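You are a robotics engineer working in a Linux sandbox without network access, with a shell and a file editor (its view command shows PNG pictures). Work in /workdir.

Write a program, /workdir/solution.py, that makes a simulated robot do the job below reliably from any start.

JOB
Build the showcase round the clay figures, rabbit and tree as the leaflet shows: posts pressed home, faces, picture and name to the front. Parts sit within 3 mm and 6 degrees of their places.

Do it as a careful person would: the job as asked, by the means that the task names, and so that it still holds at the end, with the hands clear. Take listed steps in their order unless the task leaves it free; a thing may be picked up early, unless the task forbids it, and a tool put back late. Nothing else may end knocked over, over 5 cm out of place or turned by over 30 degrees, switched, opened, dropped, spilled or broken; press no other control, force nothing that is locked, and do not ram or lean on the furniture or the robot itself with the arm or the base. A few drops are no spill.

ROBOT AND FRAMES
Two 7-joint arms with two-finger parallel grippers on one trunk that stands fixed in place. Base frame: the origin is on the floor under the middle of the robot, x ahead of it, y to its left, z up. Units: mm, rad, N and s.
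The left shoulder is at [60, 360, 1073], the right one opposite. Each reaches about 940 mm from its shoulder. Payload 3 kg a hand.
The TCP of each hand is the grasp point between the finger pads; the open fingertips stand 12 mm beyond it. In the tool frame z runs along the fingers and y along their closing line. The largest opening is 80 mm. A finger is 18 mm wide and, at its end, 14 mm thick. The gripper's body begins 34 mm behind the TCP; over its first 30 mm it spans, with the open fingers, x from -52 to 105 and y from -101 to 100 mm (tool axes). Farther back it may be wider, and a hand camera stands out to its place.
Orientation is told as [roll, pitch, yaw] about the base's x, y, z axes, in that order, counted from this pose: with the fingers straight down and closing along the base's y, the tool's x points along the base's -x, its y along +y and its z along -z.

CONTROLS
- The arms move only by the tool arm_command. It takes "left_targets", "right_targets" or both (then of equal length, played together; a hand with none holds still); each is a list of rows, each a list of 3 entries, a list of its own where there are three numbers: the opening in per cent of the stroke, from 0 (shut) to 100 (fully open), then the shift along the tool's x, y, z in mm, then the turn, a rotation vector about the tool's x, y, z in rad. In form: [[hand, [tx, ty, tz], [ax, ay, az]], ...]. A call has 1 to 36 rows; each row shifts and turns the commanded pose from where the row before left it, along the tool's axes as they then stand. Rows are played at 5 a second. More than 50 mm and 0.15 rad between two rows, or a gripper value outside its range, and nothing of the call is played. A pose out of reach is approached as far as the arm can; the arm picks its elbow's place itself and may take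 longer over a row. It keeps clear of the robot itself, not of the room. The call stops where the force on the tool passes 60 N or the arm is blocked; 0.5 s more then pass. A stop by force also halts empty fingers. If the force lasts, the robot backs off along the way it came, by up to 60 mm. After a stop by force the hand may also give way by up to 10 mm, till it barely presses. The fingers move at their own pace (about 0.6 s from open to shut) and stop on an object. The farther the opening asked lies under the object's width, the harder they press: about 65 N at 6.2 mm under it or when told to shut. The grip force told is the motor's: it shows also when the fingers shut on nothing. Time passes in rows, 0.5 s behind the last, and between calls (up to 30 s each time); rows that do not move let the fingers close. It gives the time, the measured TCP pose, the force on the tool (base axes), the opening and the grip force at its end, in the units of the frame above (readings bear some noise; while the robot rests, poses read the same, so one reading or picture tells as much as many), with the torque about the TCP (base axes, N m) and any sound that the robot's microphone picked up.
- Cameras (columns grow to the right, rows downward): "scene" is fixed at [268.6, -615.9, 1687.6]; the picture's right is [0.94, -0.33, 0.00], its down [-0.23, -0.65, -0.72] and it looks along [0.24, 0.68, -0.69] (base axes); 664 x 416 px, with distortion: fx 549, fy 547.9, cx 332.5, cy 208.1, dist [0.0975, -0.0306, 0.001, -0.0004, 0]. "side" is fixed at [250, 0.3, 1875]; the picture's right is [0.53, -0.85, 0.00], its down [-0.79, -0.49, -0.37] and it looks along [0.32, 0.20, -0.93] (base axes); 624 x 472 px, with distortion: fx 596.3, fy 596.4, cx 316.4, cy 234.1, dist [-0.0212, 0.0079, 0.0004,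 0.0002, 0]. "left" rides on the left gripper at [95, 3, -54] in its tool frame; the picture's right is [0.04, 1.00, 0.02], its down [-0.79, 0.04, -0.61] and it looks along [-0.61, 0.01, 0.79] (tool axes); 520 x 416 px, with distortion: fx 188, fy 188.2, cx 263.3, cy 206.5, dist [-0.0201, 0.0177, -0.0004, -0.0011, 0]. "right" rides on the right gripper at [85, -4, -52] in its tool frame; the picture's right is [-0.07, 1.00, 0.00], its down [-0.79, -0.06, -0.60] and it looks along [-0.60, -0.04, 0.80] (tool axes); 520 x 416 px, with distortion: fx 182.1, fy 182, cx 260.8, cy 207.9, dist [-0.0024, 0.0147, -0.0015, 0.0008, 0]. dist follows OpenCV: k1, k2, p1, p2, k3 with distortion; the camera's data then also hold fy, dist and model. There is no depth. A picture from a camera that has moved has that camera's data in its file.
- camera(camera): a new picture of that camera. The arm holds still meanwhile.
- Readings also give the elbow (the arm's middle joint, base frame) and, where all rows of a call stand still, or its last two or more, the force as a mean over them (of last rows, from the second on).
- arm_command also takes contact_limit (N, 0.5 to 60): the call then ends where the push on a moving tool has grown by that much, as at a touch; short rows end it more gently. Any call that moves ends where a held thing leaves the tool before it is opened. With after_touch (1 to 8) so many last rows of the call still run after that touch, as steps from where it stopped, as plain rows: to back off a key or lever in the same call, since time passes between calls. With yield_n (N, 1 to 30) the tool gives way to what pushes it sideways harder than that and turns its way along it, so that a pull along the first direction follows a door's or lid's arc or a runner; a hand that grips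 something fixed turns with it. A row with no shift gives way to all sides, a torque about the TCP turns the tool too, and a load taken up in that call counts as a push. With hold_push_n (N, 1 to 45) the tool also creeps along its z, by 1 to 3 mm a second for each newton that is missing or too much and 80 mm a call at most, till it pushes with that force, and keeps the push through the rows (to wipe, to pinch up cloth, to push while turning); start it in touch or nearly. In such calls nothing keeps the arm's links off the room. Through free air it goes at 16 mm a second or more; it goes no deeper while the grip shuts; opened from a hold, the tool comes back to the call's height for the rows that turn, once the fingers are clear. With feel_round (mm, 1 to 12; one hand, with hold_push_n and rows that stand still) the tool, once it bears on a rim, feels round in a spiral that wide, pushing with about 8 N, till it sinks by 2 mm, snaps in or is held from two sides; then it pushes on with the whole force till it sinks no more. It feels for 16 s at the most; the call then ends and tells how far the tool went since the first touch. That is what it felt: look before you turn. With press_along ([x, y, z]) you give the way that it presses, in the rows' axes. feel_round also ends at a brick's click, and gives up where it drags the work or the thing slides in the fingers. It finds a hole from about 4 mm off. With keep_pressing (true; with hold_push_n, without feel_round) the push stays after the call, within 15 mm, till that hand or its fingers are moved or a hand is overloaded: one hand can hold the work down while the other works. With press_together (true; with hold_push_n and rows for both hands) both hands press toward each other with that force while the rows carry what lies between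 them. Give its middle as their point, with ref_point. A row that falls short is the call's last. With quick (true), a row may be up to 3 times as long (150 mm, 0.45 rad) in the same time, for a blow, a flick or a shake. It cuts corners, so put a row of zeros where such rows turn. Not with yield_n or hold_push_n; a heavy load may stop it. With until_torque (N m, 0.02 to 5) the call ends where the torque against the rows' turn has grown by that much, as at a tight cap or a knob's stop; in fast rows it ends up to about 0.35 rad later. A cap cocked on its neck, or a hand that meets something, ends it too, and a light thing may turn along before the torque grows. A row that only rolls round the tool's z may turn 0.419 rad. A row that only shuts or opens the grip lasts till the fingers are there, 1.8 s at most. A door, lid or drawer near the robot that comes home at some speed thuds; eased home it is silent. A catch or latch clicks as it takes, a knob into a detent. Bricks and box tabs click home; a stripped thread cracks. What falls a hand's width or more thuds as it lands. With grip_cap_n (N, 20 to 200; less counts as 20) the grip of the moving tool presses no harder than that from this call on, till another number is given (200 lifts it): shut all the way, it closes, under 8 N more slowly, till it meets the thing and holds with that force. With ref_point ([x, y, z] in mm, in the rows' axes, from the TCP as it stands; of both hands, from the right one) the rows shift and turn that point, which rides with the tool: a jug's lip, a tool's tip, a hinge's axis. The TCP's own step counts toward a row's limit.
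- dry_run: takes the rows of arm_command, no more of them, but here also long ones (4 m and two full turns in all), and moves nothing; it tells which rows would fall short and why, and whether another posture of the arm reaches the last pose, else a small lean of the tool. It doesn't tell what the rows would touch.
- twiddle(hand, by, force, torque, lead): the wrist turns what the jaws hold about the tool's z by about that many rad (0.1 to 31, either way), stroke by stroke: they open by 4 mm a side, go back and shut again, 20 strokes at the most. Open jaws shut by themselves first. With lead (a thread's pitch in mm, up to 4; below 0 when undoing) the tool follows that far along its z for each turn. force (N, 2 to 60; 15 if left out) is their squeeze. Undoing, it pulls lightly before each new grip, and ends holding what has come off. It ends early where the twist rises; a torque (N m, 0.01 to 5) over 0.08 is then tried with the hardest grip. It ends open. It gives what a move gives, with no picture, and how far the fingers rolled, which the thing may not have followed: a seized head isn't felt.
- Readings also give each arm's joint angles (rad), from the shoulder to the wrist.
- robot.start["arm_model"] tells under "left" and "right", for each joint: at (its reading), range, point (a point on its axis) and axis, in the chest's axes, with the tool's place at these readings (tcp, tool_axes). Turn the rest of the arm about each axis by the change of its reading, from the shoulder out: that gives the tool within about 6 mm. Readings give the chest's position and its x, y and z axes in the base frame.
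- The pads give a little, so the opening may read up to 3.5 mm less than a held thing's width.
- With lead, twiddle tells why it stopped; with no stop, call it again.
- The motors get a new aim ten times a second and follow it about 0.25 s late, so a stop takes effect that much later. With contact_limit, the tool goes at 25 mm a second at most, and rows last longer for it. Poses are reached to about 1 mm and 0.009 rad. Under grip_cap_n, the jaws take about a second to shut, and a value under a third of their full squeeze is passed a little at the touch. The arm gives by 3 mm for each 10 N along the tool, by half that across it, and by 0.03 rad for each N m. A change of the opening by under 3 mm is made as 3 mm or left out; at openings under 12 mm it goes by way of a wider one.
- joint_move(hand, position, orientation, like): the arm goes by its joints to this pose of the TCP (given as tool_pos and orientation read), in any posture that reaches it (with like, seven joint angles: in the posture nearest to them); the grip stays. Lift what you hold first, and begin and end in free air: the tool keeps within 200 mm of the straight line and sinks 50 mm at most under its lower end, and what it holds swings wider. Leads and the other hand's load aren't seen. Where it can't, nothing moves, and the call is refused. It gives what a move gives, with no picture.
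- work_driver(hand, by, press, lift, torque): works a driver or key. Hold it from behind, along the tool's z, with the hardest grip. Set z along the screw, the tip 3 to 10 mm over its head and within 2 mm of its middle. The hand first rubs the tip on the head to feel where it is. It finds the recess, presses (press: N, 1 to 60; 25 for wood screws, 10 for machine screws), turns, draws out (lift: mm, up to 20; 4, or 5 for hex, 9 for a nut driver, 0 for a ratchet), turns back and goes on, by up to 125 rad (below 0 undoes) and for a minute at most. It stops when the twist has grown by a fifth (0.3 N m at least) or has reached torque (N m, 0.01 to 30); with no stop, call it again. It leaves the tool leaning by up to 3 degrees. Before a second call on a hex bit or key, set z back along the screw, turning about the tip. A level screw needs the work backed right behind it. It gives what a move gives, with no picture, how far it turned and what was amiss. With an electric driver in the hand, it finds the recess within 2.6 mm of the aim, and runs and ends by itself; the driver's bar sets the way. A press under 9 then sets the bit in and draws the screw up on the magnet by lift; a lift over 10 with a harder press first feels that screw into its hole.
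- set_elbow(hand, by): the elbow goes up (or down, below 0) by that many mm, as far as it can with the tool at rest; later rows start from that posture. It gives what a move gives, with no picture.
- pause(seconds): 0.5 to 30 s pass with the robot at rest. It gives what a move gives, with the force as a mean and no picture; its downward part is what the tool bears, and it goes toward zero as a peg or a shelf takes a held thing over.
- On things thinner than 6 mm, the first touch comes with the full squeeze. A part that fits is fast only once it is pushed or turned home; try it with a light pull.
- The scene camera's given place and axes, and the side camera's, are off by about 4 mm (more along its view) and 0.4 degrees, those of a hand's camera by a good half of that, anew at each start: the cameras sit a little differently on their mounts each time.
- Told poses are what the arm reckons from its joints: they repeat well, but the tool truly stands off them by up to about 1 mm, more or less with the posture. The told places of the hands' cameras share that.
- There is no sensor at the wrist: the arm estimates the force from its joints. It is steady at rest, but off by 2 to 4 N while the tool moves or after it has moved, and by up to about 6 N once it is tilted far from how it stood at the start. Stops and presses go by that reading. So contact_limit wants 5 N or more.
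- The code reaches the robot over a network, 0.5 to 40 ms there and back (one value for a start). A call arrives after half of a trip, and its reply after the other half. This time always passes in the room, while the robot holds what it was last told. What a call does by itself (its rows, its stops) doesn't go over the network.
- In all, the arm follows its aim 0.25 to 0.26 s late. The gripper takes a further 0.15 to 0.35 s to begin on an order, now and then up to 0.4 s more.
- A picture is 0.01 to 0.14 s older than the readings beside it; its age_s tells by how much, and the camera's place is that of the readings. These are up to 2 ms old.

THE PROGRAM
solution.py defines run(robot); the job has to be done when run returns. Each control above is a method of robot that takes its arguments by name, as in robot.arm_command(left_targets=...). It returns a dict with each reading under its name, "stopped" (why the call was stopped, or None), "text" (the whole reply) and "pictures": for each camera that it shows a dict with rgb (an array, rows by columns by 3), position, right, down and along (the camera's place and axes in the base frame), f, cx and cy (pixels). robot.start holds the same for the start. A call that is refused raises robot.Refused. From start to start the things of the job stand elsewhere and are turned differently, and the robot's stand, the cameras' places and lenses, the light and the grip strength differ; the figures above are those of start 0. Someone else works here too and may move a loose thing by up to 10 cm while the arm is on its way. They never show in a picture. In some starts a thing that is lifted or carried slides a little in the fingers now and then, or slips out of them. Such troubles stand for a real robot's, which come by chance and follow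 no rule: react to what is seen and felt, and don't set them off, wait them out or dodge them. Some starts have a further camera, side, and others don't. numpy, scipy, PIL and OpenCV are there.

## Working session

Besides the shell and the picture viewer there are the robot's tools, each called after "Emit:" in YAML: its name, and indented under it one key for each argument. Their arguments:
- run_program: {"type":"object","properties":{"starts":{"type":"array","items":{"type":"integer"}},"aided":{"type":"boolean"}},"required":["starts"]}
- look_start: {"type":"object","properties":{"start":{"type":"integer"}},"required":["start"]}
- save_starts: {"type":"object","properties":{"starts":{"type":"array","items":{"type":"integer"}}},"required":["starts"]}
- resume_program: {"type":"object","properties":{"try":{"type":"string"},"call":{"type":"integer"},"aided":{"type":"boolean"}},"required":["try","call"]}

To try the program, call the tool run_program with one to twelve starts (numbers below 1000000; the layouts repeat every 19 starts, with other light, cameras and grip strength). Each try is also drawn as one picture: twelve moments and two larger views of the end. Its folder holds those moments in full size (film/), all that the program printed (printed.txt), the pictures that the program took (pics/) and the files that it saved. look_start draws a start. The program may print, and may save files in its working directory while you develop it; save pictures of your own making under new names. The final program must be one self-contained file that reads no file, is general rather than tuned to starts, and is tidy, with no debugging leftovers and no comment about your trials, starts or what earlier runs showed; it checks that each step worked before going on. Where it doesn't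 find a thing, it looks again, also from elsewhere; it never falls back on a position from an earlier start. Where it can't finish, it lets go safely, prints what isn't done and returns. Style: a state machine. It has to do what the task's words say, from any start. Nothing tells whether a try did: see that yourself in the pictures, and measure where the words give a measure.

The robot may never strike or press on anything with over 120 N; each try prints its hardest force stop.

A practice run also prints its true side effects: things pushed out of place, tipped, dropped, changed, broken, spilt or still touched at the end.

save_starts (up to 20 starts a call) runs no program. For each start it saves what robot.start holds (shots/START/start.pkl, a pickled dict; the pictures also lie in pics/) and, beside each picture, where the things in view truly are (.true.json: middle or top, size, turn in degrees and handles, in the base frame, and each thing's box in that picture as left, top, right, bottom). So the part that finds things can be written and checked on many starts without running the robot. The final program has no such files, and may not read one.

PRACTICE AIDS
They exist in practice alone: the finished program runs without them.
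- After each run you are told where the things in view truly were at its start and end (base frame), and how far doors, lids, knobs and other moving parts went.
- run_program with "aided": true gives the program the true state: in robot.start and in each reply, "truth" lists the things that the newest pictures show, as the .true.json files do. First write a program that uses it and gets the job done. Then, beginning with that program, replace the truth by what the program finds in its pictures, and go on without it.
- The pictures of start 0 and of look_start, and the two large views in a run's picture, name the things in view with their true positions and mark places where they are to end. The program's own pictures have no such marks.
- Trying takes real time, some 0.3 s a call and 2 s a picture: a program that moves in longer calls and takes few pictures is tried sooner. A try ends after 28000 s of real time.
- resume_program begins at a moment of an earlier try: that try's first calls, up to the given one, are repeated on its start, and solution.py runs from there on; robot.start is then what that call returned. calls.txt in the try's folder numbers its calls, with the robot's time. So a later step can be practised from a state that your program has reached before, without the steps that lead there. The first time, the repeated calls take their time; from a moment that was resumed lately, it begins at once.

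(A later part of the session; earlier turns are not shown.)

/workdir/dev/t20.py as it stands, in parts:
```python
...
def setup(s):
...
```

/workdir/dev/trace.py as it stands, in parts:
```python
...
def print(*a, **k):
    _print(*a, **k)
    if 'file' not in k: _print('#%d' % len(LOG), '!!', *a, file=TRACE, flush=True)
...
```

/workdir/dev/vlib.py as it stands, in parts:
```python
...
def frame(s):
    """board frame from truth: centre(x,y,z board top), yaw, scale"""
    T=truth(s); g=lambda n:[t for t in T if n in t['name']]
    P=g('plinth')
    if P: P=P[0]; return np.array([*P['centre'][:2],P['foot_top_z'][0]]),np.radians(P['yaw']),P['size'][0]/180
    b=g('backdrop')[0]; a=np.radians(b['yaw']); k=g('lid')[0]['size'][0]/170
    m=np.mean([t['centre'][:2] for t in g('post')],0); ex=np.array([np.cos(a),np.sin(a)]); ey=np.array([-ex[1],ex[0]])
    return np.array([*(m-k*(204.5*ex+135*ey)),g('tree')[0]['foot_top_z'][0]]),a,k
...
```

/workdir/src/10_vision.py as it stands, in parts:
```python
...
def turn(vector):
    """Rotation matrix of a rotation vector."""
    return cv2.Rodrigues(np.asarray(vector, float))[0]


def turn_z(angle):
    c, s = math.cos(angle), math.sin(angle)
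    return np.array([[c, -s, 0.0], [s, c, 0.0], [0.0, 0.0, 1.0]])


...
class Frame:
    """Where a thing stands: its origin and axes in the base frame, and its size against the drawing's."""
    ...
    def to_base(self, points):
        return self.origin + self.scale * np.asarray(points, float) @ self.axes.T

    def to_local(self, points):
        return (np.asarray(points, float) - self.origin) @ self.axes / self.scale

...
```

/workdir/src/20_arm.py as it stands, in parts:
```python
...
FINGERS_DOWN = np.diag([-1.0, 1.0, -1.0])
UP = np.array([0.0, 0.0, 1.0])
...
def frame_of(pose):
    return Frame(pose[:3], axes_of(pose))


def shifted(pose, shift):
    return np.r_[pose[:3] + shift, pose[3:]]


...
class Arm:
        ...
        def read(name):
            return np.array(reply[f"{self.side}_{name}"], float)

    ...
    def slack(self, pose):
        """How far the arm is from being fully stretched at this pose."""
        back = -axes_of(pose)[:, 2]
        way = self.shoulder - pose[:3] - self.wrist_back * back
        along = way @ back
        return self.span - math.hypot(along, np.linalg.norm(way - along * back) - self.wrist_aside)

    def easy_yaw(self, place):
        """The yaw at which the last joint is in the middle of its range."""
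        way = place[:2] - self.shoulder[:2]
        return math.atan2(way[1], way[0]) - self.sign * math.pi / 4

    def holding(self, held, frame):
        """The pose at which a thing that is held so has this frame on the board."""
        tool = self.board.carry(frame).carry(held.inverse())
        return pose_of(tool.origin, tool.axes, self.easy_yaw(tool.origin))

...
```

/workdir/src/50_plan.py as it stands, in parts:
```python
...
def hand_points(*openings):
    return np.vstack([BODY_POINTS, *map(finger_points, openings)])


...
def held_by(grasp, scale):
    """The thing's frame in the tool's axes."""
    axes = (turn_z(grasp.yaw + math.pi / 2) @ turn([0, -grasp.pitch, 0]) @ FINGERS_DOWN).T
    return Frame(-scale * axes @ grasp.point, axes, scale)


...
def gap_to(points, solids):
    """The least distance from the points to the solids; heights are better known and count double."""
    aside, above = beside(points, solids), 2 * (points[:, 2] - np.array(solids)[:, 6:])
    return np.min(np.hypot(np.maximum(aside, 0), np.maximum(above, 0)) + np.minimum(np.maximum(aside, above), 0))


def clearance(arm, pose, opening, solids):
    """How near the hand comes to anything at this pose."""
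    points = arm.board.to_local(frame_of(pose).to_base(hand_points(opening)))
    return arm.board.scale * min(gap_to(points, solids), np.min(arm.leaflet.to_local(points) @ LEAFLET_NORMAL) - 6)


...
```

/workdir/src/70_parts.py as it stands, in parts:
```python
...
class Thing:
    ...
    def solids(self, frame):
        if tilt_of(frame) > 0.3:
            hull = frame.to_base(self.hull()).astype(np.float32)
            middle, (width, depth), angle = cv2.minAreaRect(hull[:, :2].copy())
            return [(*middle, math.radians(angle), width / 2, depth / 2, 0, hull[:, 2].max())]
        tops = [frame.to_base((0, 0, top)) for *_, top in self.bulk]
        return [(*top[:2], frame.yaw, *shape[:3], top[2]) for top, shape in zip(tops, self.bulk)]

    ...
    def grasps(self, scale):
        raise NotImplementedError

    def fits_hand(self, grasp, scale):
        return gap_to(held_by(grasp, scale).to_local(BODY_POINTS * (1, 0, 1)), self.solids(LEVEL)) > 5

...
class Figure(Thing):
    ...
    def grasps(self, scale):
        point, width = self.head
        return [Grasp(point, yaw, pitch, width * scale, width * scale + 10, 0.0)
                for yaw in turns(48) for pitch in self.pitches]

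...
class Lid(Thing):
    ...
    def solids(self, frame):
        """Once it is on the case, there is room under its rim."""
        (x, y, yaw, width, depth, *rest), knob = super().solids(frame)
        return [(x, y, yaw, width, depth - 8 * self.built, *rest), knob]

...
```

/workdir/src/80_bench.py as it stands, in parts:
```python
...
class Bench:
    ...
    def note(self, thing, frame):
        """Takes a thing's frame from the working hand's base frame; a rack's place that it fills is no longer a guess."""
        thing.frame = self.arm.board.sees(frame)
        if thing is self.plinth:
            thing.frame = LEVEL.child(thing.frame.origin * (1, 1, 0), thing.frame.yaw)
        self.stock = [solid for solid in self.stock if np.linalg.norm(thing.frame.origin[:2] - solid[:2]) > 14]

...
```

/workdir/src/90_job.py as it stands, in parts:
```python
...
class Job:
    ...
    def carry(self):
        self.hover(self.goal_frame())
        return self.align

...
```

```bash
cd /workdir && cat dev/mock.py && cat dev/trace.py dev/log.py && cat dev/ed.py && cat dev/tr.sh
```

```text
# kinematic mock of the robot: exercises the state machine, reports near misses and reach failures.  mock.py [-v] STARTS
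__n=__name__; __name__='x'
exec(open('/workdir/dev/t20.py').read())
VERB='-v' in sys.argv
class Stub:
    def without(s,b): return s
class Fake:
    class Refused(Exception): pass
    def __init__(s,n):
        b,steps,F,B=setup(n); s.start=b.arm.robot.start; s.B=B; s.F=F; s.leaflet=b.arm.leaflet; s.plinth=b.plinth; s.F[s.plinth]=LEVEL
        s.tool={k:frame_of(a.pose) for k,a in b.arms.items()}; s.open={k:80. for k in b.arms}; s.arms=b.arms; s.load=None; s.calls=s.pics=0; s.worst={}; s.hook=None; s.last=None
    def reply(s,stopped=None,heard=None):
        r=dict(stopped=stopped,heard=heard,time=0)
        for k,t in s.tool.items():
            r.update({k+'_tool_pos':t.origin,k+'_orientation':Rot.from_matrix(t.axes@R0).as_euler('xyz'),k+'_joint angles':np.zeros(7),k+'_opening':s.open[k]})
        return r
    def dry_run(s,**k): return dict(text='')
    def flag(s,what,v):
        key=(s.job.part.name[:6] if s.job.part else '',s.state,what); s.worst[key]=min(v,s.worst.get(key,99))
    def arm_command(s,contact_limit=None,grip_cap_n=None,**kw):
        s.calls+=1; (key,rows),=kw.items(); k=key.split('_')[0]; assert 1<=len(rows)<=36; heard=None
        assert s.calls<3000
        for g,t,a in rows:
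            assert np.linalg.norm(t)<=50 and np.linalg.norm(a)<=.15 and 0<=g<=100
            T=s.tool[k]=Frame(s.tool[k].to_base(t),s.tool[k].axes@turn(a)); L=s.B.sees(T); g*=.8
            if g==0 and not s.load:
                G=s.job.plan.grasp; p=min(s.F,key=lambda p:np.linalg.norm(s.F[p].to_base(G.point)-L.origin)+99*(p.name!=s.job.part.name))
                if np.linalg.norm(s.F[p].to_base(G.point)-L.origin)<10: s.load=p; s.held=L.sees(s.F[p]); s.open[k]=G.width
                else: s.open[k]=0
            elif g>0:
                s.open[k]=g
                if s.load and s.load.guided and s.job.bench.on_plinth(s.F[s.load].origin): s.F[s.load].origin[2]=PLINTH_TOP
                s.load=None
            if s.load:
                s.F[s.load]=L.carry(s.held)
                if s.load.snaps and contact_limit and contact_limit>=30 and s.F[s.load].origin[2]<PLINTH_TOP and s.state=='press':
                    d=(PLINTH_TOP-s.F[s.load].origin[2])*UP; s.F[s.load]=s.F[s.load].shifted(d); s.tool[k]=T.shifted(d*s.B.scale); return s.reply('touch','snap')
                if contact_limit and (T.axes@t)[2]<0:
                    f=s.F[s.load]; p=s.load
                    floor=p.home.origin[2] if s.job.bench.on_plinth(f.origin) else p.nest[1] if p.nest and beside(f.origin[None],p.nest[:1])[0,0]<0 else top_under(f.origin[None],GROUND)[0]+p.foot
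                    if f.origin[2]<floor: d=(floor-f.origin[2])*UP; s.F[p]=f.shifted(d); s.tool[k]=T.shifted(d*s.B.scale); return s.reply('touch')
            sl=s.arms[k].slack(pose_of(T.origin,T.axes))
            if sl<0: s.flag('reach',sl)
            P=L.to_base(hand_points(s.open[k]))
            if P[:,2].min()<170:
                for p,f in s.F.items():
                    if p is s.load or (p.name==getattr(s.job.part,'name','') and s.state in ('grip','release')): continue
                    Q=P if not s.load or s.state not in ('carry',) else np.vstack([P,s.F[s.load].to_base(s.load.hull())])
                    Q=f.to_local(Q); Q=Q[Q[:,2]>-p.foot-1]
                    d=gap_to(Q,Thing.solids(p,LEVEL)) if len(Q) else 99
                    if d<2.5: s.flag(p.name[:6],d)
                d=gap_to(P,GROUND+KEEP_OFF)
                if d<2.5: s.flag('ground',d)
            d=np.min(s.leaflet.to_local(P)@LEAFLET_NORMAL)
            if d<5: s.flag('leaflet',d)
        return s.reply()
def _look(a):
    a.robot.pics+=1; st=Stub(); st.tool=frame_of(a.pose); st.place=st.tool.to_base((90,0,-53)); return st
Arm.look=_look
def survey(arm,g): arm.board,arm.leaflet=W.B,W.leaflet
def _measure(p,frame,shots):
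    f=min([W.B.carry(f) for q,f in W.F.items() if q.name==p.name],key=lambda f:np.linalg.norm(f.origin-frame.origin))
    return (1.0,f) if np.linalg.norm(f.origin-frame.origin)<12 else (0.0,frame)
def _search(p,board,shots,tiles,fallen):
    S=np.vstack(list(tiles)+[np.full((1,3),999.)])
    for q,f in W.F.items():
        if q.name==p.name and (tilt_of(f)>.5)==fallen and np.linalg.norm(S[:,:2]-q.middle(f)[:2],axis=1).min()<4.3: return 1.0,W.B.carry(f)
    return 0.0,None
def _all(c): return [c]+[x for s in c.__subclasses__() for x in _all(s)]
for c in _all(Thing): c.measure=c.measure_fallen=_measure; c.search=_search; c.oriented=Thing.oriented; c.measure_held=lambda p,held,shot:(1.0,shot.tool.sees(W.B.carry(W.F[W.load])))
def _wrap(name):
    old=getattr(Job,name)
    def st(j):
        W.job=j; W.state=name
        if W.hook: W.hook(W,name)
        if VERB: print(name,j.part and j.part.name)
        out=old(j)
        if name=='choose' and out==j.approach:
            a,g,src,goal=j.plan; p=j.part; P=[a.holding(held_by(g,a.board.scale),f) for f in (src,goal)]; room=min(clearance(a,q,g.opening,j.bench.solids(p)) for q in P); sl=min(a.slack(q) for q in P)
            if room<4.5 or tilt_of(src)>.1 or sl<22 or abs(g.pitch)>.5 and not isinstance(p,Plate): print('[%s %s x%d z%d y%d p%.2f l%.2f r%.1f s%d]'%(p.name[:6],a.side[0],g.point[0],g.point[2],round(np.degrees(g.yaw)),g.pitch,tilt_of(src),room,sl),end=' ')
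        return out
    setattr(Job,name,st)
for n,v in list(vars(Job).items()):
    if callable(v) and v.__code__.co_argcount==1 and n not in ('run','in_hand','look_at_load','let_go','goal_frame','push_home'): _wrap(n)
def trial(n,hook=None):
    global W
    import io,contextlib
    t0=time.process_time(); W=Fake(n); W.hook=hook; o=io.StringIO()
    if VERB: run(W)
    else:
        with contextlib.redirect_stdout(o): run(W)
    print(n,'cpu%.0f'%(time.process_time()-t0),'calls',W.calls,'pics',W.pics,o.getvalue().replace('Setback: ','').replace('there is no room to take the','NOROOM').replace('\n','; '),' '.join('%s/%s/%s:%.0f'%(*k,v) for k,v in W.worst.items()),flush=True)
if __n=='__main__':
    for n in [int(x) for x in sys.argv[1:] if x[0]!='-']: trial(n)


# tracing of the job's states and measurements, with the truth beside them when aided
KEY = {'pink figure': 'pink clay', 'purple figure': 'purple clay', 'rabbit': 'clay rabbit', 'tree': 'clay tree', 'narrow pane': 'narrow clear', 'wide pane': 'wide clear'}
JOB = [None]
def _f(f): return '(%.1f %.1f %.1f) y%.1f t%.1f' % (*f.origin, np.degrees(f.yaw), np.degrees(tilt_of(f)))
def _true(thing, base):
    A = JOB[0].bench.arm
    for name, kw, r in LOG[::-1]:
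        if name == 'camera':
            T = [t for t in r.get('truth') or [] if KEY.get(thing.name, thing.name) in t['name']]
            if not T: return ''
            t = min(T, key=lambda t: np.linalg.norm(np.array(t['centre'][:2]) - thing.middle(base)[:2]))
            c = A.board.to_local([*t['centre'][:2], t['foot_top_z'][0]])
            if t['tilt'] > 20: return ' | LIES t%d err %s' % (t['tilt'], np.round(thing.middle(base) - t['centre'], 1))
            return ' | true (%.1f %.1f %.1f) y%.0f t%d' % (*c, np.degrees(wrap(np.radians(t['yaw']) - A.board.yaw)), t['tilt'])
    return ''
TRACE = open('trace.txt', 'w')
def _p(*a): print('#%d' % len(LOG), *a, file=TRACE, flush=True)
_print = print
def print(*a, **k):
    _print(*a, **k)
    if 'file' not in k: _print('#%d' % len(LOG), '!!', *a, file=TRACE, flush=True)
def _wrap_state(name):
    old = getattr(Job, name)
    def state(self):
        JOB[0] = self; A = self.bench.arm
        NOTES.setdefault('states', []).append(dict(call=len(LOG), state=name, part=self.part and self.bench.parts.index(self.part), arm=A.side, held=_fr(self.bench.held), plinth=_fr(self.bench.plinth.frame),
            frames=[_fr(p.frame) for p in self.bench.parts], built=[p.built for p in self.bench.parts], stock=list(self.bench.stock), grasp=self.plan and tuple(self.plan.grasp), goal=_fr(self.goal)))
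        _p(name.upper(), self.part.name if self.part and name == 'inspect' else '', 't=%.0f' % A.reply['time'] if name == 'inspect' else '')
        out = old(self); A = self.bench.arm
        if name == 'survey':
            for a in self.bench.arms.values(): _p('  ', a.side, a.board.origin, '%.2f %.4f' % (np.degrees(a.board.yaw), a.board.scale), a.fix * [1, 1, 1, 1e3, 1e3, 1e3])
        if name == 'choose' and out == self.approach:
            a, g, s, t = self.plan; H = held_by(g, a.board.scale); S = self.bench.solids(self.part); P = [a.holding(H, f) for f in (s, t)]
            _p('   plan', a.side, g.point, 'yaw %.0f pitch %.2f' % (np.degrees(g.yaw), g.pitch), 'goal', _f(t), 'room', np.array([clearance(a, p, g.opening, S) for p in P]), 'slack', np.array([a.slack(p) for p in P]).round(), 'twist', np.array([p[3] - a.easy_yaw(p) for p in P]))
        if name in ('grip', 'lift', 'carry'): _p('   opening %.1f of %.1f force %.0f' % (A.opening, self.plan.grasp.width, A.reply[A.side + '_grip_force']))
        return out
    setattr(Job, name, state)
for _n, _v in list(vars(Job).items()):
    if callable(_v) and _v.__code__.co_argcount == 1 and _n not in ('run', 'in_hand', 'look_at_load', 'let_go', 'goal_frame', 'push_home'): _wrap_state(_n)
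_DEPTH = [0]
def _wrap_measure(cls, which):
    old = getattr(cls, which)
    def measure(self, frame, shots):
        _DEPTH[0] += 1
        try: score, out = old(self, frame, shots)
        finally: _DEPTH[0] -= 1
        names = [f.name for f in traceback.extract_stack()[:-1]]
        if not _DEPTH[0] and 'search' not in names:
            B = JOB[0].bench.arm.board
            extra = ' front %.2f' % self.frontness(out, shots) if isinstance(self, (Backdrop, Plate)) else ''
            if isinstance(self, Pane): extra += ' blue %.2f' % self.blueness(out, shots)
            _p('  ', which.split('_')[-1], self.name, len(shots), 's%.2f' % score, _f(B.sees(out)), 'd%.1f' % np.linalg.norm(out.origin - frame.origin) + extra + _true(self, out))
        return score, out
    setattr(cls, which, measure)
def _wrap_held(cls):
    old = cls.measure_held
    def measure_held(self, held, *a):
        score, out = old(self, held, *a); A = JOB[0].bench.arm; d = out.carry(held.inverse()); F = frame_of(A.pose).carry(out)
        _p('   held', self.name, 's%.2f' % score, 'shift', d.origin, 'turn', np.degrees(cv2.Rodrigues(d.axes)[0].ravel()), _f(A.board.sees(F)) + _true(self, F))
        return score, out
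    cls.measure_held = measure_held
def _all(c): return [c] + [x for s in c.__subclasses__() for x in _all(s)]
for _c in _all(Thing):
    for _w in ('measure', 'measure_fallen'):
        if _w in vars(_c): _wrap_measure(_c, _w)
    if 'measure_held' in vars(_c): _wrap_held(_c)
_search = Thing.search
def _logged_search(self, board, shots, tiles, fallen):
    t0 = time.process_time(); s, f = _search(self, board, shots, tiles, fallen)
    _p('   search', self.name, 'lying' * fallen, 's%.2f' % s, f and _f(board.sees(f)), 'cpu %.1f' % (time.process_time() - t0) + (_true(self, f) if f else ''))
    return s, f
_take = Arm.take
def _logged_take(self, reply):
    self.reply = reply; self.force = np.array(reply[self.side + '_contact_force']); _take(self, reply)
Arm.take = _logged_take
_can = Arm.can_follow
def _logged_can(self, poses):
    ok = _can(self, poses)
    if not ok: _p('   dry', self.side, self.joints, LOG[-1][2]['text'][:150])
    return ok
Arm.can_follow = _logged_can
_unwind = Arm.unwind
def _logged_unwind(self):
    q = self.joints; _unwind(self); _p('   unwind', self.side, q, self.joints)
Arm.unwind = _logged_unwind
Thing.search = _logged_search
_play = Arm.play
def _logged_play(self, path, **options):
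    out = _play(self, path, **options); J = JOB[0]
    if out or self.reply.get('heard') or ('contact_limit' in options and J.bench.load and path[-1][2] < path[0][2]):
        h = 'h%.2f' % (self.pose[2] - self.holding(J.bench.held, J.goal_frame())[2]) if J.bench.load else ''
        _p('     play', options.get('contact_limit'), h, self.board.to_local(self.pose[:3]) if self.board else '', 'F', self.force, 'g', self.opening, self.reply.get('heard') or '', (out or '')[:17 if 'as much as was asked' in (out or '') else 200])
    return out
Arm.play = _logged_play


import pickle, traceback, sys, time
np.set_printoptions(precision=2, suppress=True, linewidth=200)
LOG, SHOTS, NOTES = [], [], {}
class Logged:
    def __init__(s, robot):
        s._r = robot; s.start = robot.start; s.Refused = robot.Refused
    def __getattr__(s, name):
        def call(**kw):
            r = getattr(s._r, name)(**kw); d = dict(r); d['pictures'] = {c: {k: v for k, v in p.items() if k != 'rgb'} for c, p in (r.get('pictures') or {}).items()}; LOG.append((name, kw, d)); return r
        return call
def _fr(f): return None if f is None else (f.origin.copy(), f.axes.copy(), f.scale)
_look = Arm.look
def _logged_look(self, tag=None):
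    shot = _look(self)
    names = [f.name for f in traceback.extract_stack()[:-1]]
    SHOTS.append(dict(call=len(LOG) - 1, side=self.side, tag=tag or '/'.join(names[-4:]), fix=self.fix.copy(), tool=_fr(shot.tool), opening=shot.opening,
                      free=np.packbits(shot.free), board=_fr(getattr(self, 'board', None)), plinth=_fr(getattr(self, 'plinth', None)), pose=self.pose.copy()))
    return shot
Arm.look = _logged_look
_run = run
def run(robot):
    t0 = time.process_time()
    try:
        _run(Logged(robot))
    except Exception:
        traceback.print_exc(file=sys.stdout)
    finally:
        print('cpu %.0f calls %d shots %d' % (time.process_time() - t0, len(LOG), len(SHOTS)))
        pickle.dump(dict(start=dict(robot.start), log=LOG, shots=SHOTS, notes=NOTES), open('log.pkl', 'wb'))
def sub(f,a,b,n=1):
    s=open(f).read(); assert a in s,(f,a); open(f,'w').write(s.replace(a,b,n))
def between(f,a,b,new):
    s=open(f).read(); i=s.index(a); j=s.index(b,i) if b else len(s); open(f,'w').write(s[:i]+new+s[j:])
import glob
V,A,PL,SU,PN,FI,PA,BE,JO=[sorted(glob.glob(f'/workdir/src/{n}_*.py'))[0] for n in (10,20,30,40,50,60,70,80,90)]
#!/bin/bash
# tr.sh START FROM TO [grep -v pattern]
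d=$(ls -d /workdir/runs/*_start$1 | tail -1); [ -d /workdir/runs/$1 ] && d=/workdir/runs/$1
awk -v a=$2 -v b=$3 '{n=substr($1,2)+0; if(n>=a&&n<=b) print}' $d/trace.txt | grep -v -E "^#[0-9]+ (CHOOSE|NEXT_PART|CARRY|INSERT|RELEASE|GRIP|LIFT|ALIGN|APPROACH|CHECK|PRESS)|${4:-xxxx}" | sed -e 's/  */ /g' -e 's/stopped in row/stop/' | cut -c1-150
```

```bash
cd /workdir && cat dev/vlib.py && sed -n 1,60p dev/t20.py && ls dev runs | head -120
```

```text
import numpy as np, cv2, pickle, json, glob, sys
sys.path.insert(0,'/workdir')
from scipy.spatial.transform import Rotation as Rot
def proj(c,P):
    P=np.asarray(P,float); R=np.array([c['right'],c['down'],c['along']]); q=(P-c['position'])@R.T
    x=q[...,0]/q[...,2]; y=q[...,1]/q[...,2]; k1,k2,p1,p2,k3=c['dist']; r=x*x+y*y; g=1+k1*r+k2*r*r+k3*r**3
    return np.stack([c['f']*(x*g+2*p1*x*y+p2*(r+2*x*x))+c['cx'],c['fy']*(y*g+p1*(r+2*y*y)+2*p2*x*y)+c['cy']],-1)
def rect(c,O,U,V,nu,nv):
    u,v=np.meshgrid(np.arange(nu),np.arange(nv)); P=np.array(O)+u[...,None]*np.array(U)+v[...,None]*np.array(V)
    m=proj(c,P).astype(np.float32); return cv2.remap(c['rgb'],m[...,0],m[...,1],cv2.INTER_CUBIC)
def save(f,im): cv2.imwrite(f,np.ascontiguousarray(im[...,::-1]) if im.ndim==3 else im)
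def tile(ims,cols):
    h=max(i.shape[0] for i in ims); w=max(i.shape[1] for i in ims); W=np.zeros((h*((len(ims)+cols-1)//cols),w*cols,3),np.uint8)
    for n,i in enumerate(ims):
        if i.ndim==2: i=np.dstack([i]*3)
        W[h*(n//cols):h*(n//cols)+i.shape[0],w*(n%cols):w*(n%cols)+i.shape[1]]=i
    return W
def truth(s):
    T={}
    for f in glob.glob(f'/workdir/shots/{s}/pics/*.true.json'):
        for t in json.load(open(f))['things']: T[(t['name'],tuple(t['centre']))]=t
    return [T[k] for k in sorted(T)]
def frame(s):
    """board frame from truth: centre(x,y,z board top), yaw, scale"""
    T=truth(s); g=lambda n:[t for t in T if n in t['name']]
    P=g('plinth')
    if P: P=P[0]; return np.array([*P['centre'][:2],P['foot_top_z'][0]]),np.radians(P['yaw']),P['size'][0]/180
    b=g('backdrop')[0]; a=np.radians(b['yaw']); k=g('lid')[0]['size'][0]/170
    m=np.mean([t['centre'][:2] for t in g('post')],0); ex=np.array([np.cos(a),np.sin(a)]); ey=np.array([-ex[1],ex[0]])
    return np.array([*(m-k*(204.5*ex+135*ey)),g('tree')[0]['foot_top_z'][0]]),a,k
def shots(run,tag=None,hand=None):
    L=pickle.load(open(f'/workdir/runs/{run}/log.pkl','rb')); out=[]
    for k,h,t,_,r in L:
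        if 'left_tool_pos' in r: last=r
        if k=='cam' and (tag is None or t==tag) and (hand is None or h==hand):
            c=dict(r['pictures'][h]); c['hand']=h; c['reply']=r; c['tag']=t; c['last']=last; out.append(c)
    return out
def axes(a): 
    ex=np.array([np.cos(a),np.sin(a),0]); return ex,np.array([-ex[1],ex[0],0]),np.array([0,0,1.])
def grid(im,x0,y0,s,step=10):
    im=im.copy(); H,W=im.shape[:2]
    for x in range(int(np.ceil(x0/step))*step,int(x0+W/s),step):
        u=int(round((x-x0)*s)); im[::6,u]=(0,255,255); cv2.putText(im,str(x),(u-8,10),0,0.35,(0,255,255),1)
    for y in range(int(y0//step)*step,int(y0-H/s),-step):
        v=int(round((y0-y)*s)); im[v,::6]=(0,255,255); cv2.putText(im,str(y),(0,v+3),0,0.35,(0,255,255),1)
    return im
for _f in sorted(glob.glob('/workdir/src/*.py')): exec(compile(open(_f).read(),_f,'exec'))
def draw(shot,edges,z=3,rot=True,crop=None,im=None,col=(0,255,255)):
    if im is None: im=cv2.resize(np.clip(shot.rgb,0,255).astype(np.uint8),None,fx=z,fy=z,interpolation=cv2.INTER_CUBIC)
    px=shot.project(edges[:,:3])
    for u,v in px:
        cv2.circle(im,(int(round(((u+.5)*z-.5)*8)),int(round(((v+.5)*z-.5)*8))),6,col,-1,cv2.LINE_AA,3)
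    if crop is not None:
        ok=(px[:,0]>0)&(px[:,0]<520)&(px[:,1]>0)&(px[:,1]<416)
        if ok.any():
            a=np.maximum(px[ok].min(0)-crop,0).astype(int)*z; b=(px[ok].max(0)+crop).astype(int)*z; im=im[a[1]:b[1],a[0]:b[0]]
    return np.ascontiguousarray(im[::-1,::-1]) if rot else im
np.set_printoptions(precision=2,suppress=True,linewidth=200)

R0=np.diag([-1.,1.,-1.])
def rpy(r,p,y): return Rot.from_euler('xyz',[r,p,y]).as_matrix()@R0
def mount(run,h):
    T=[];M=[]
    for p in shots(run,'fingers',h)[1:]:
        r=p['last']; sh=Shot(p); R=rpy(*r[h+'_orientation']); T.append(sh.told_axes@(sh.told_place-r[h+'_tool_pos'])); M.append(sh.told_axes@R)
    u,_,vt=np.linalg.svd(np.mean(M,0)); M0=u@vt
    mount.sd=(np.std(T,0),np.std([Rot.from_matrix(M0.T@m).as_rotvec() for m in M],0)*1000)
    return M0.T@np.mean(T,0),M0
def toolof(sh,m):
    R=sh.told_axes.T@m[1]; return sh.told_place-R@m[0],R
def srect(sh,O,U,V,nu,nv):
    u,v=np.meshgrid(np.arange(nu),np.arange(nv)); P=np.array(O)+u[...,None]*np.array(U)+v[...,None]*np.array(V)
    return np.clip(sh.sample(sh.project(P)),0,255).astype(np.uint8)
def cshots(s,tag,h):
    X=pickle.load(open('/workdir/dev/cal3.pkl','rb'))[s,h]; run=f'004_start{s}'; m=mount(run,h); S=[]
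    for p in shots(run,tag,h):
        sh=Shot(p,X[5:11]); sh.tool=toolof(sh,m); S.append(sh)
    A=turn_z(X[3])*X[4]; O=X[:3]-A[:,2]*22
    return S,O,A
def placed(edges, origin, axes, scale=1.0):
    return np.c_[origin + scale * edges[:, :3] @ axes.T, edges[:, 3:6] @ axes.T, edges[:, 6:9] @ axes.T]



def lastrun(s): return sorted(glob.glob(f'/workdir/runs/*_start{s}'))[-1].split('/')[-1]
class Run:
    def __init__(s,run):
        if isinstance(run,int): run=lastrun(run)
        D=pickle.load(open(f'/workdir/runs/{run}/log.pkl','rb')); s.name=run; s.log=D['log']; s.start=D['start']; s.notes=D['notes']; s.info=D['shots']; s.cache={}; s.tones={}
        files=sorted([f for f in glob.glob(f'/workdir/runs/{run}/pics/*.png') if '/000_' not in f],key=lambda f:int(f.split('/')[-1].split('_')[0]))
        cams=[i for i,(n,k,r) in enumerate(s.log) if n=='camera']; s.files=dict(zip(cams,files))
    def pic(s,d):
        p=dict(s.log[d['call']][2]['pictures'][d['side']])
        if 'rgb' not in p: p['rgb']=cv2.imread(s.files[d['call']])[...,::-1]
        return p
    def make(s,d):
        if d['call'] in s.cache: return s.cache[d['call']]
        if len(s.cache)>24: s.cache.clear()
        r=s.log[d['call']][2]; sh=s.cache[d['call']]=Shot(s.pic(d),d['fix']); sh.truth=r.get('truth')
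        sh.free=np.unpackbits(d['free'])[:sh.free.size].reshape(sh.free.shape); sh.tool=Frame(*d['tool'])
        for k in ('opening','side','tag','call','pose','fix'): setattr(sh,k,d[k])
        sh.board=d['board'] and Frame(*d['board'])
        if sh.side not in s.tones: s.tones[sh.side]=np.mean([s.pic(x)['rgb'].mean((0,1)) for x in [x for x in s.info if x['side']==sh.side][:2]],0).astype(np.float32)
        sh.tone=s.tones[sh.side]; return sh
    def get(s,tag='',side=None,a=0,b=1e9): return [s.make(d) for d in s.info if tag in d['tag'] and side in (None,d['side']) and a<=d['call']<b]
    def at(s,call): return s.make([d for d in s.info if d['call']<=call][-1])
    def before(s,call,n): return [s.make(d) for d in [d for d in s.info if d['call']<call][-n:]]
    def state(s,call): return [x for x in s.notes['states'] if x['call']<=call][-1]
def u8(a): return np.clip(a,0,255).astype(np.uint8)
def up(sh): return np.ascontiguousarray(u8(sh.rgb)[::-1,::-1])
def label(im,t): im=np.ascontiguousarray(im); cv2.putText(im,str(t),(3,12),0,0.45,(255,0,0),1); return im

KEY={'pink figure':'pink clay','purple figure':'purple clay','rabbit':'clay rabbit','tree':'clay tree'}
def tframe(T,name,k):
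    t=[t for t in T if KEY.get(name,name) in t['name']][0]; return Frame([*t['centre'][:2],t['foot_top_z'][0]],turn_z(np.radians(t['yaw'])),k)
import time
# offline planner check on all saved starts, from the truth
exec(open('/workdir/dev/vlib.py').read())
import os
class R: pass
def setup(s):
    r=R(); r.start=pickle.load(open(f'/workdir/shots/{s}/start.pkl','rb'))
    steps=leaflet(); parts=sum(steps,[]); b=Bench(r,parts); c,a,k=frame(s); B=Frame(c,turn_z(a),k)
    T=truth(s); t=[t for t in T if t['name']=='showcase leaflet']
    lf=B.sees(Frame([*t[0]['centre'][:2],c[2]-12*k],turn_z(np.radians(t[0]['yaw']))).child((0,-96.5+3,0))) if t else (lambda y,a:LEVEL.child((0,y,-12),np.radians(a)))(*{4:(230,7),6:(208,3.5),7:(183,.6),11:(215,-4),12:(203,-5),15:(206,0),18:(206,5.2)}.get(s%19,(200,0)))
    lf.scale=1.0
    for arm in b.arms.values(): arm.board=B; arm.leaflet=lf
    T=truth(s); K=dict(KEY,**{'narrow pane':'narrow clear','wide pane':'wide clear'}); F={}
    for p in parts:
        L=[t for t in T if K.get(p.name,p.name) in t['name']]; n=[q for q in parts if q.name==p.name].index(p)
        if n>=len(L): return None
        t=L[n]; f=B.sees(Frame([*t['centre'][:2],t['foot_top_z'][0]+k*p.foot],turn_z(np.radians(t['yaw'])),k))
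        if p.nest and beside(f.origin[None],p.nest[:1])[0,0]<0: f.origin[2]=p.nest[1]
        elif abs(f.origin[2])<2: f.origin[2]=0
        F[p]=f
    return b,steps,F,B
if __name__=='__main__':
  for s in [int(x) for x in sys.argv[1:]]:
    S=setup(s)
    if not S: print(s,'incomplete truth'); continue
    b,steps,F,B=S; k=B.scale; out='%d(%d) k%.2f'%(s,s%19,k)
    for p in b.parts:
        if isinstance(p,Figure): b.note(p,B.carry(F[p]))
    for step in steps:
        todo=list(step); fails=0
        while todo:
            p=todo.pop(0); b.arm=b.arms[p.side]; b.note(p,B.carry(F[p]))
            for go in range(3):
                arms=sorted(b.arms.values(),key=lambda a:a is not b.arm)
                plan=choose_plan(arms,[g for g in p.grasps(k) if p.fits_hand(g,k)],p.sources(),p.goals(b.plinth.frame),b.solids(p))
                if not plan: break
                a,g,src,goal=plan; H=held_by(g,k); P=[a.holding(H,f) for f in (src,goal)]
                room=min(clearance(a,q,g.opening,b.solids(p)) for q in P); sl=min(min(a.slack(q),a.slack(shifted(q,140*UP))) for q in P)
                p.frame=p.home if p.guided else goal; home=p.at_home(b.plinth.frame,0)
                if room<5 or tilt_of(src)>.01 or sl<25 or (abs(g.pitch)>0.4 or not home) and not isinstance(p,Plate) or isinstance(p,Rabbit) or go==2:
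                    out+=' | %s %s x%d z%d y%d p%.2f l%.2f r%.1f s%d%s'%(p.name[:6],a.side[0],g.point[0],g.point[2],round(np.degrees(g.yaw)),g.pitch,tilt_of(src),room,sl,'' if home else ' via')
                if home: break
            if not plan:
                out+=' | %s NONE'%p.name[:6]; fails+=1
                if fails<len(step): todo.append(p); continue
                out+='!!!'; p.frame=p.home
            p.built=True; fails=0
    print(out,flush=True)
dev:
cal.pkl
cal2.pkl
cal3.pkl
calls.py
col.pkl
common.py
e1.py
e2.py
e3.py
e4.py
e5.py
e6.py
e7.py
ed.py
fm.py
frames.py
lax.py
log.py
m1.py
m2.py
m3.py
m4.py
m5.py
m_doll.pkl
m_rabbit.pkl
m_tree.pkl
mock.py
moves.py
names.py
show.py
stats.py
t1.py
t10.py
t11.py
t12.py
t13.py
t14.py
t15.py
t16.py
t17.py
t18.py
t19.py
t2.py
t20.py
t21.py
t22.py
t3.py
t4.py
t5.py
t6.py
t7.py
t8.py
t9.py
tints_015.pkl
tr.sh
trace.py
vlib.py
xlib.py
z.py

runs:
002_start0
004_start1
004_start10
004_start17
005_start12
005_start15
005_start16
005_start9
006_start16
006_start9
009_start10
009_start16
009_start9
010_start10
010_start15
011_start10
011_start15
012_start10
012_start15
013_start15
013_start9
014_start12
014_start15
014_start2
014_start9
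015_start0
015_start1
015_start10
015_start13
015_start14
015_start16
015_start17
015_start2
015_start3
015_start5
015_start8
015_start9
016_start306
016_start307
016_start308
016_start311
016_start312
016_start322
017_start306
017_start307
017_start308
017_start311
017_start312
017_start322
018_start0
```

```bash
cd /workdir && cat > dev/t23.py <<'EOF'
__name__='x'
exec(open('/workdir/dev/t20.py').read())
b,steps,F,B=setup(6); k=B.scale
print(B.origin,np.degrees(B.yaw),k)
for p in b.parts:
    if isinstance(p,Figure): b.note(p,B.carry(F[p])); print(p.name,p.frame.origin,np.degrees(p.frame.yaw))
p=b.parts[0]
for built in (False,True):
  b.parts[1].built=built
  for a in b.arms.values():
    rows=[]
    for g in p.grasps(k):
        H=held_by(g,k); pose=a.holding(H,p.frame); S=b.solids(p)
        pts=a.board.to_local(frame_of(pose).to_base(hand_points(g.opening)))
        rows.append((clearance(a,pose,g.opening,S),k*gap_to(pts,S),np.degrees(g.yaw),g.pitch,g.point[2],p.fits_hand(g,k),pose[3]-a.easy_yaw(pose),a.slack(pose),a.slack(shifted(pose,60*UP))))
    rows.sort(key=lambda r:-r[0]); print(a.side,built); print(np.array(rows[:8]))
EOF
OMP_NUM_THREADS=1 python dev/t23.py; ls shots/6/pics
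```

```text
[678. -23. 754.] -91.0 1.0166666666666666
rabbit [-91.21 152.86   0.  ] 126.99999999999999
tree [-124.89  -59.24    0.  ] -100.00000000000001
pink figure [-245.63  -74.13    0.  ] -110.0
purple figure [-179.18  -48.38    0.  ] 102.0
right False
[[  9.61   9.61 105.    -1.05  37.52   1.     2.75  18.44  34.46]
 [  9.48  11.18 112.5   -0.9   38.24   1.     2.88  13.37  26.96]
 [  7.64   7.64 112.5   -0.75  38.64   1.     2.88   7.49  19.21]
 [  6.73  11.56 112.5   -1.05  37.52   1.     2.88  16.14  31.17]
 [  4.78   7.03 112.5   -0.9   23.74   1.     2.87  10.    24.72]
 [  4.42   6.78 112.5   -0.75  24.14   1.     2.87   4.56  17.47]
 [  4.04   4.04 105.    -0.9   23.74   1.     2.74  13.29  28.96]
 [  3.89   3.89 105.    -0.9   38.24   1.     2.75  16.99  31.51]]
left False
[[  9.61   9.61 105.    -1.05  37.52   1.    -1.1   -7.86   3.72]
 [  9.48  11.18 112.5   -0.9   38.24   1.    -0.97 -24.31 -15.15]
 [  7.64   7.64 112.5   -0.75  38.64   1.    -0.97 -20.59 -12.94]
 [  6.73  11.56 112.5   -1.05  37.52   1.    -0.97 -29.72 -18.85]
 [  4.78   7.03 112.5   -0.9   23.74   1.    -0.97 -23.65 -13.34]
 [  4.42   6.78 112.5   -0.75  24.14   1.    -0.97 -19.6  -10.79]
 [  4.04   4.04 105.    -0.9   23.74   1.    -1.1   -4.25   6.78]
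 [  3.89   3.89 105.    -0.9   38.24   1.    -1.1   -4.7    5.17]]
right True
[[   7.64    7.64  112.5    -0.75   38.64    1.      2.88    7.49   19.21]
 [   4.42    6.78  112.5    -0.75   24.14    1.      2.87    4.56   17.47]
 [   4.04    4.04  105.     -0.9    23.74    1.      2.74   13.29   28.96]
 [   3.89    3.89  105.     -0.9    38.24    1.      2.75   16.99   31.51]
 [   3.56    3.56  232.5    -0.3    37.86    1.     -1.31 -137.65 -135.54]
 [   2.72    2.72  225.     -0.15   36.96    1.     -1.44 -106.52 -103.89]
 [   2.53    2.53  112.5    -0.9    38.24    1.      2.88   13.37   26.96]
 [   1.36    4.1   300.      0.75   38.64    1.     -0.13    0.93   11.91]]
left True
[[  7.64   7.64 112.5   -0.75  38.64   1.    -0.97 -20.59 -12.94]
 [  4.42   6.78 112.5   -0.75  24.14   1.    -0.97 -19.6  -10.79]
 [  4.04   4.04 105.    -0.9   23.74   1.    -1.1   -4.25   6.78]
 [  3.89   3.89 105.    -0.9   38.24   1.    -1.1   -4.7    5.17]
 [  3.56   3.56 232.5   -0.3   37.86   1.     1.12 -88.9  -86.81]
 [  2.72   2.72 225.    -0.15  36.96   1.     0.99 -58.63 -56.01]
 [  2.53   2.53 112.5   -0.9   38.24   1.    -0.97 -24.31 -15.15]
 [  1.36  12.07 120.    -0.75  38.64   1.    -0.84 -38.48 -31.45]]
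000_left.json
000_left.png
000_left.true.json
000_right.json
000_right.png
000_right.true.json
000_scene.json
000_scene.png
000_scene.true.json
000_side.json
000_side.png
000_side.true.json
```

```bash
cd /workdir && python -c "
import cv2,numpy as np
a=cv2.imread('shots/6/pics/000_scene.png'); b=cv2.imread('shots/6/pics/000_side.png')
print(a.shape,b.shape)
a=cv2.resize(a[90:330,300:620],None,fx=2.5,fy=2.5,interpolation=cv2.INTER_CUBIC); b=cv2.resize(b[90:330,300:620],None,fx=2.5,fy=2.5,interpolation=cv2.INTER_CUBIC)
cv2.imwrite('v/a.png',np.hstack([a,b]))
import pickle
s=pickle.load(open('shots/6/start.pkl','rb'))
for k in ('left','right'): print(s['arm_model'][k])
"
```

```text
(416, 664, 3) (472, 624, 3)
{'at': [0.13893, -0.15882, 0.11048, 2.2712, 0.01868, 1.0259, 0.2412], 'range': [[-2.86234, 2.86234], [-1.72788, 1.72788], [-2.86234, 2.86234], [0.10472, 3.03687], [-2.86234, 2.86234], [-0.57596, 3.12414], [-3.64774, 2.07694]], 'point': [[60.0, 360.0, 0.0], [60.0, 360.0, 0.0], [10.5, 366.9, 312.0], [89.4, 346.7, 325.0], [450.1, 257.7, 197.4], [450.1, 257.7, 197.4], [535.9, 237.0, 90.6]], 'axis': [[0.0, 0.0, -1.0], [0.1385, 0.9904, 0.0], [0.1566, -0.0219, -0.9874], [0.2454, 0.9693, 0.0174], [-0.8324, 0.2015, 0.5163], [0.2361, 0.9717, 0.0014], [-0.0026, -0.0009, 1.0]], 'slides': [False, False, False, False, False, False, False], 'tcp': [536.1, 237.1, -9.4], 'tool_axes': [[-1.0, -0.0028, -0.0026], [-0.0028, 1.0, 0.0008], [0.0026, 0.0009, -1.0]]}
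{'at': [0.10524, -0.1309, 0.08762, 2.15112, 0.01274, 1.12155, 0.18623], 'range': [[-2.86234, 2.86234], [-1.72788, 1.72788], [-2.86234, 2.86234], [0.10472, 3.03687], [-2.86234, 2.86234], [-0.57596, 3.12414], [-3.64774, 2.07694]], 'point': [[60.0, -360.0, 0.0], [60.0, -360.0, 0.0], [19.0, -364.3, 313.3], [99.2, -348.6, 324.0], [474.1, -276.8, 231.3], [474.1, -276.8, 231.3], [560.5, -260.4, 124.3]], 'axis': [[0.0, 0.0, 1.0], [-0.1051, 0.9945, 0.0], [-0.1299, -0.0137, 0.9914], [-0.1909, 0.9815, -0.0114], [0.8849, 0.1671, -0.4349], [-0.1855, 0.9827, 0.0001], [-0.0007, 0.0, -1.0]], 'slides': [False, False, False, False, False, False, False], 'tcp': [560.4, -260.4, 24.3], 'tool_axes': [[-1.0, -0.0004, 0.0007], [-0.0004, 1.0, 0.0], [-0.0007, 0.0, -1.0]]}
```

View /workdir/v/a.png

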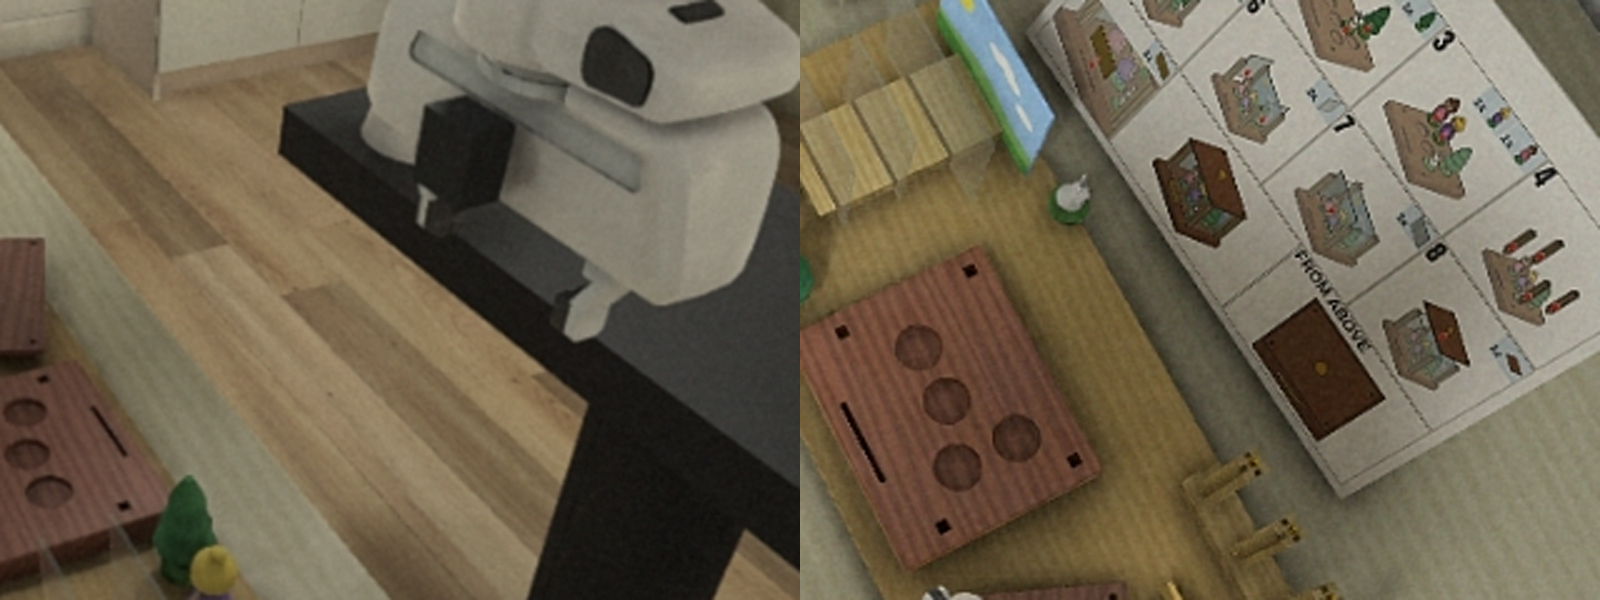

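```bash
cd /workdir && cat > dev/t23.py <<'EOF'
__name__='x'
exec(open('/workdir/dev/t20.py').read())
b,steps,F,B=setup(6); k=B.scale
for p in b.parts:
    if isinstance(p,Figure): b.note(p,B.carry(F[p]))
p=b.parts[0]
def hb(grasp,scale,roll):
    axes = (turn_z(grasp.yaw + math.pi / 2) @ turn([roll,0,0])@ turn([0, -grasp.pitch, 0]) @ FINGERS_DOWN).T
    return Frame(-scale * axes @ grasp.point, axes, scale)
for a in b.arms.values():
  for roll in (-.3,-.15,.15,.3):
    rows=[]
    for g in p.grasps(k):
        H=hb(g,k,roll); pose=a.holding(H,p.frame); S=b.solids(p)
        if a.slack(pose)<10 or abs(pose[3]-a.easy_yaw(pose))>2.5: continue
        pts=a.board.to_local(frame_of(pose).to_base(hand_points(g.opening)))
        rows.append((clearance(a,pose,g.opening,S),k*gap_to(pts,S),np.degrees(g.yaw),g.pitch,g.point[2],p.fits_hand(g,k),pose[3]-a.easy_yaw(pose),a.slack(pose),a.slack(shifted(pose,60*UP))))
    rows.sort(key=lambda r:-r[0]); print(a.side,roll); print(np.array(rows[:4]))
EOF
OMP_NUM_THREADS=1 python dev/t23.py; sed -n 1,60p dev/t22.py
```

```text
right -0.3
[[  1.59   1.59 292.5    0.6   38.71   1.    -0.17  11.34  23.27]
 [ -0.16  -0.16  97.5   -1.05  37.52   1.     2.44  18.44  34.33]
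 [ -1.94  -1.94  97.5   -0.9   38.24   1.     2.47  15.56  29.75]
 [ -3.31  -3.31  90.    -0.75  38.64   1.     2.37  12.92  25.77]]
right -0.15
[[ -4.07  -4.07 292.5    0.75  38.64   1.    -0.2   13.03  25.79]
 [ -4.22  -4.22  90.    -1.05  37.52   1.     2.4   16.64  34.41]
 [ -5.76  -5.76  90.    -0.75  24.14   1.     2.42  11.43  25.76]
 [ -5.76  -5.76  90.    -0.75  38.64   1.     2.43  14.83  27.96]]
right 0.15
[[-5.41 -5.41 75.   -1.05 37.52  1.    2.31 16.74 34.46]
 [-6.16 -6.16 67.5  -0.9  38.24  1.    2.16 17.42 32.11]
 [-6.2  -6.2  60.   -1.05 37.52  1.    2.05 17.42 32.79]
 [-6.22 -6.22 82.5  -0.75 38.64  1.    2.41 16.3  29.92]]
right 0.3
[[ -5.29  -5.29  82.5   -0.9   38.24   1.     2.5   18.58  34.72]
 [ -5.83  -5.83  82.5   -0.75  38.64   1.     2.47  15.74  29.32]
 [ -5.88  -5.88  75.    -1.05  37.52   1.     2.4   18.    34.99]
 [ -6.2   -6.2  225.     0.75  38.64   1.    -1.56  14.43  27.77]]
left -0.3
[[  7.03   7.03 300.     0.6   38.71   1.     2.4   10.89  19.09]
 [  1.59   1.59 292.5    0.6   38.71   1.     2.27  23.55  32.42]
 [ -1.51  -1.51 300.     0.45  38.45   1.     2.37  17.95  25.58]
 [ -2.9   -2.9  300.     0.45  23.95   1.     2.37  18.77  27.66]]
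left -0.15
[[ -3.6   -3.6  285.     0.6   38.71   1.     2.09  16.51  24.6 ]
 [ -4.19  -4.19  52.5   -0.3   37.86   1.    -2.04  13.72  19.96]
 [ -4.22  -4.22  90.    -1.05  37.52   1.    -1.45  18.89  31.53]
 [ -4.86  -4.86  52.5   -0.45  38.45   1.    -2.05  34.38  42.61]]
left 0.15
[[  5.44   5.44 105.    -0.9   38.24   1.    -1.03  11.29  21.91]
 [  3.18   3.18 105.    -0.9   23.74   1.    -1.03  11.52  23.32]
 [  0.76   0.76  97.5   -1.05  37.52   1.    -1.14  23.82  36.68]
 [  0.67   0.67 105.    -0.75  38.64   1.    -1.04  15.1   24.38]]
left 0.3
[[  7.54   7.54 112.5   -0.75  38.64   1.    -0.85  17.24  26.97]
 [  7.03   7.03 120.    -0.6   38.71   1.    -0.74  10.89  19.09]
 [  4.64   4.64 120.    -0.45  38.45   1.    -0.77  17.95  25.58]
 [  4.29   4.29 105.    -0.9   38.24   1.    -0.95  25.35  36.91]]
# figure scores: true places against best false places
exec(open('/workdir/dev/vlib.py').read())
import os
if len(sys.argv)>2: exec(open(sys.argv[2]).read())
res={}
for run in sorted(os.listdir('runs')):
    if run[:3] not in sys.argv[1].split(',') : continue
    R=Run(run); end=([x['call'] for x in R.notes['states'] if x['part']==4][:1] or [110])[0]; I=[d for d in R.info if d['call']<end]
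    ov=[d for d in I if 'overview' in d['tag']][:2]; S=[R.make(d) for d in ov]; B=S[0].board
    figs=sum(leaflet()[:2],[])
    T={p:tframe(S[0].truth+S[1].truth,p.name,B.scale) for p in figs}
    for p in figs:
        res.setdefault((p.name,'over'),[]).append(p.measure(T[p],S)[0])
        p.sure=-9; f=[p.score(B.carry(x),S)[0] for x in itertools.islice(p.search(B,S,(-170,20),165,[(*B.sees(T[p]).origin[:2],0,0,0,35,0)]),3) if np.linalg.norm(B.carry(x).origin-T[p].origin)>25]
        res.setdefault((p.name,'false'),[]).append(max(f,default=-1))
    G={}
    for d in I:
        if 'close_shots' in d['tag'] or 'approach' in d['tag']: G.setdefault(R.state(d['call'])['call'],[]).append(d)
    for c,ds in G.items():
        st=R.state(ds[0]['call']); p=figs[st['part']]; S=[R.make(d) for d in ds[:len(p.sights)]]; Tr=sum([x.truth for x in S],[])
        if not [t for t in Tr if KEY[p.name] in t['name'] and t['tilt']<5]: continue
        res.setdefault((p.name,'hover' if len(S)==1 else 'close'),[]).append(p.best_of([tframe(Tr,p.name,B.scale)],S,level_shifts(1,1))[0])
for n in KEY:
    print(n[:6],' | '.join('%s %.2f %.2f %.2f'%(k,*np.percentile(res[n,k],[0,50,100])) for k in ('over','close','hover','false')))
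```

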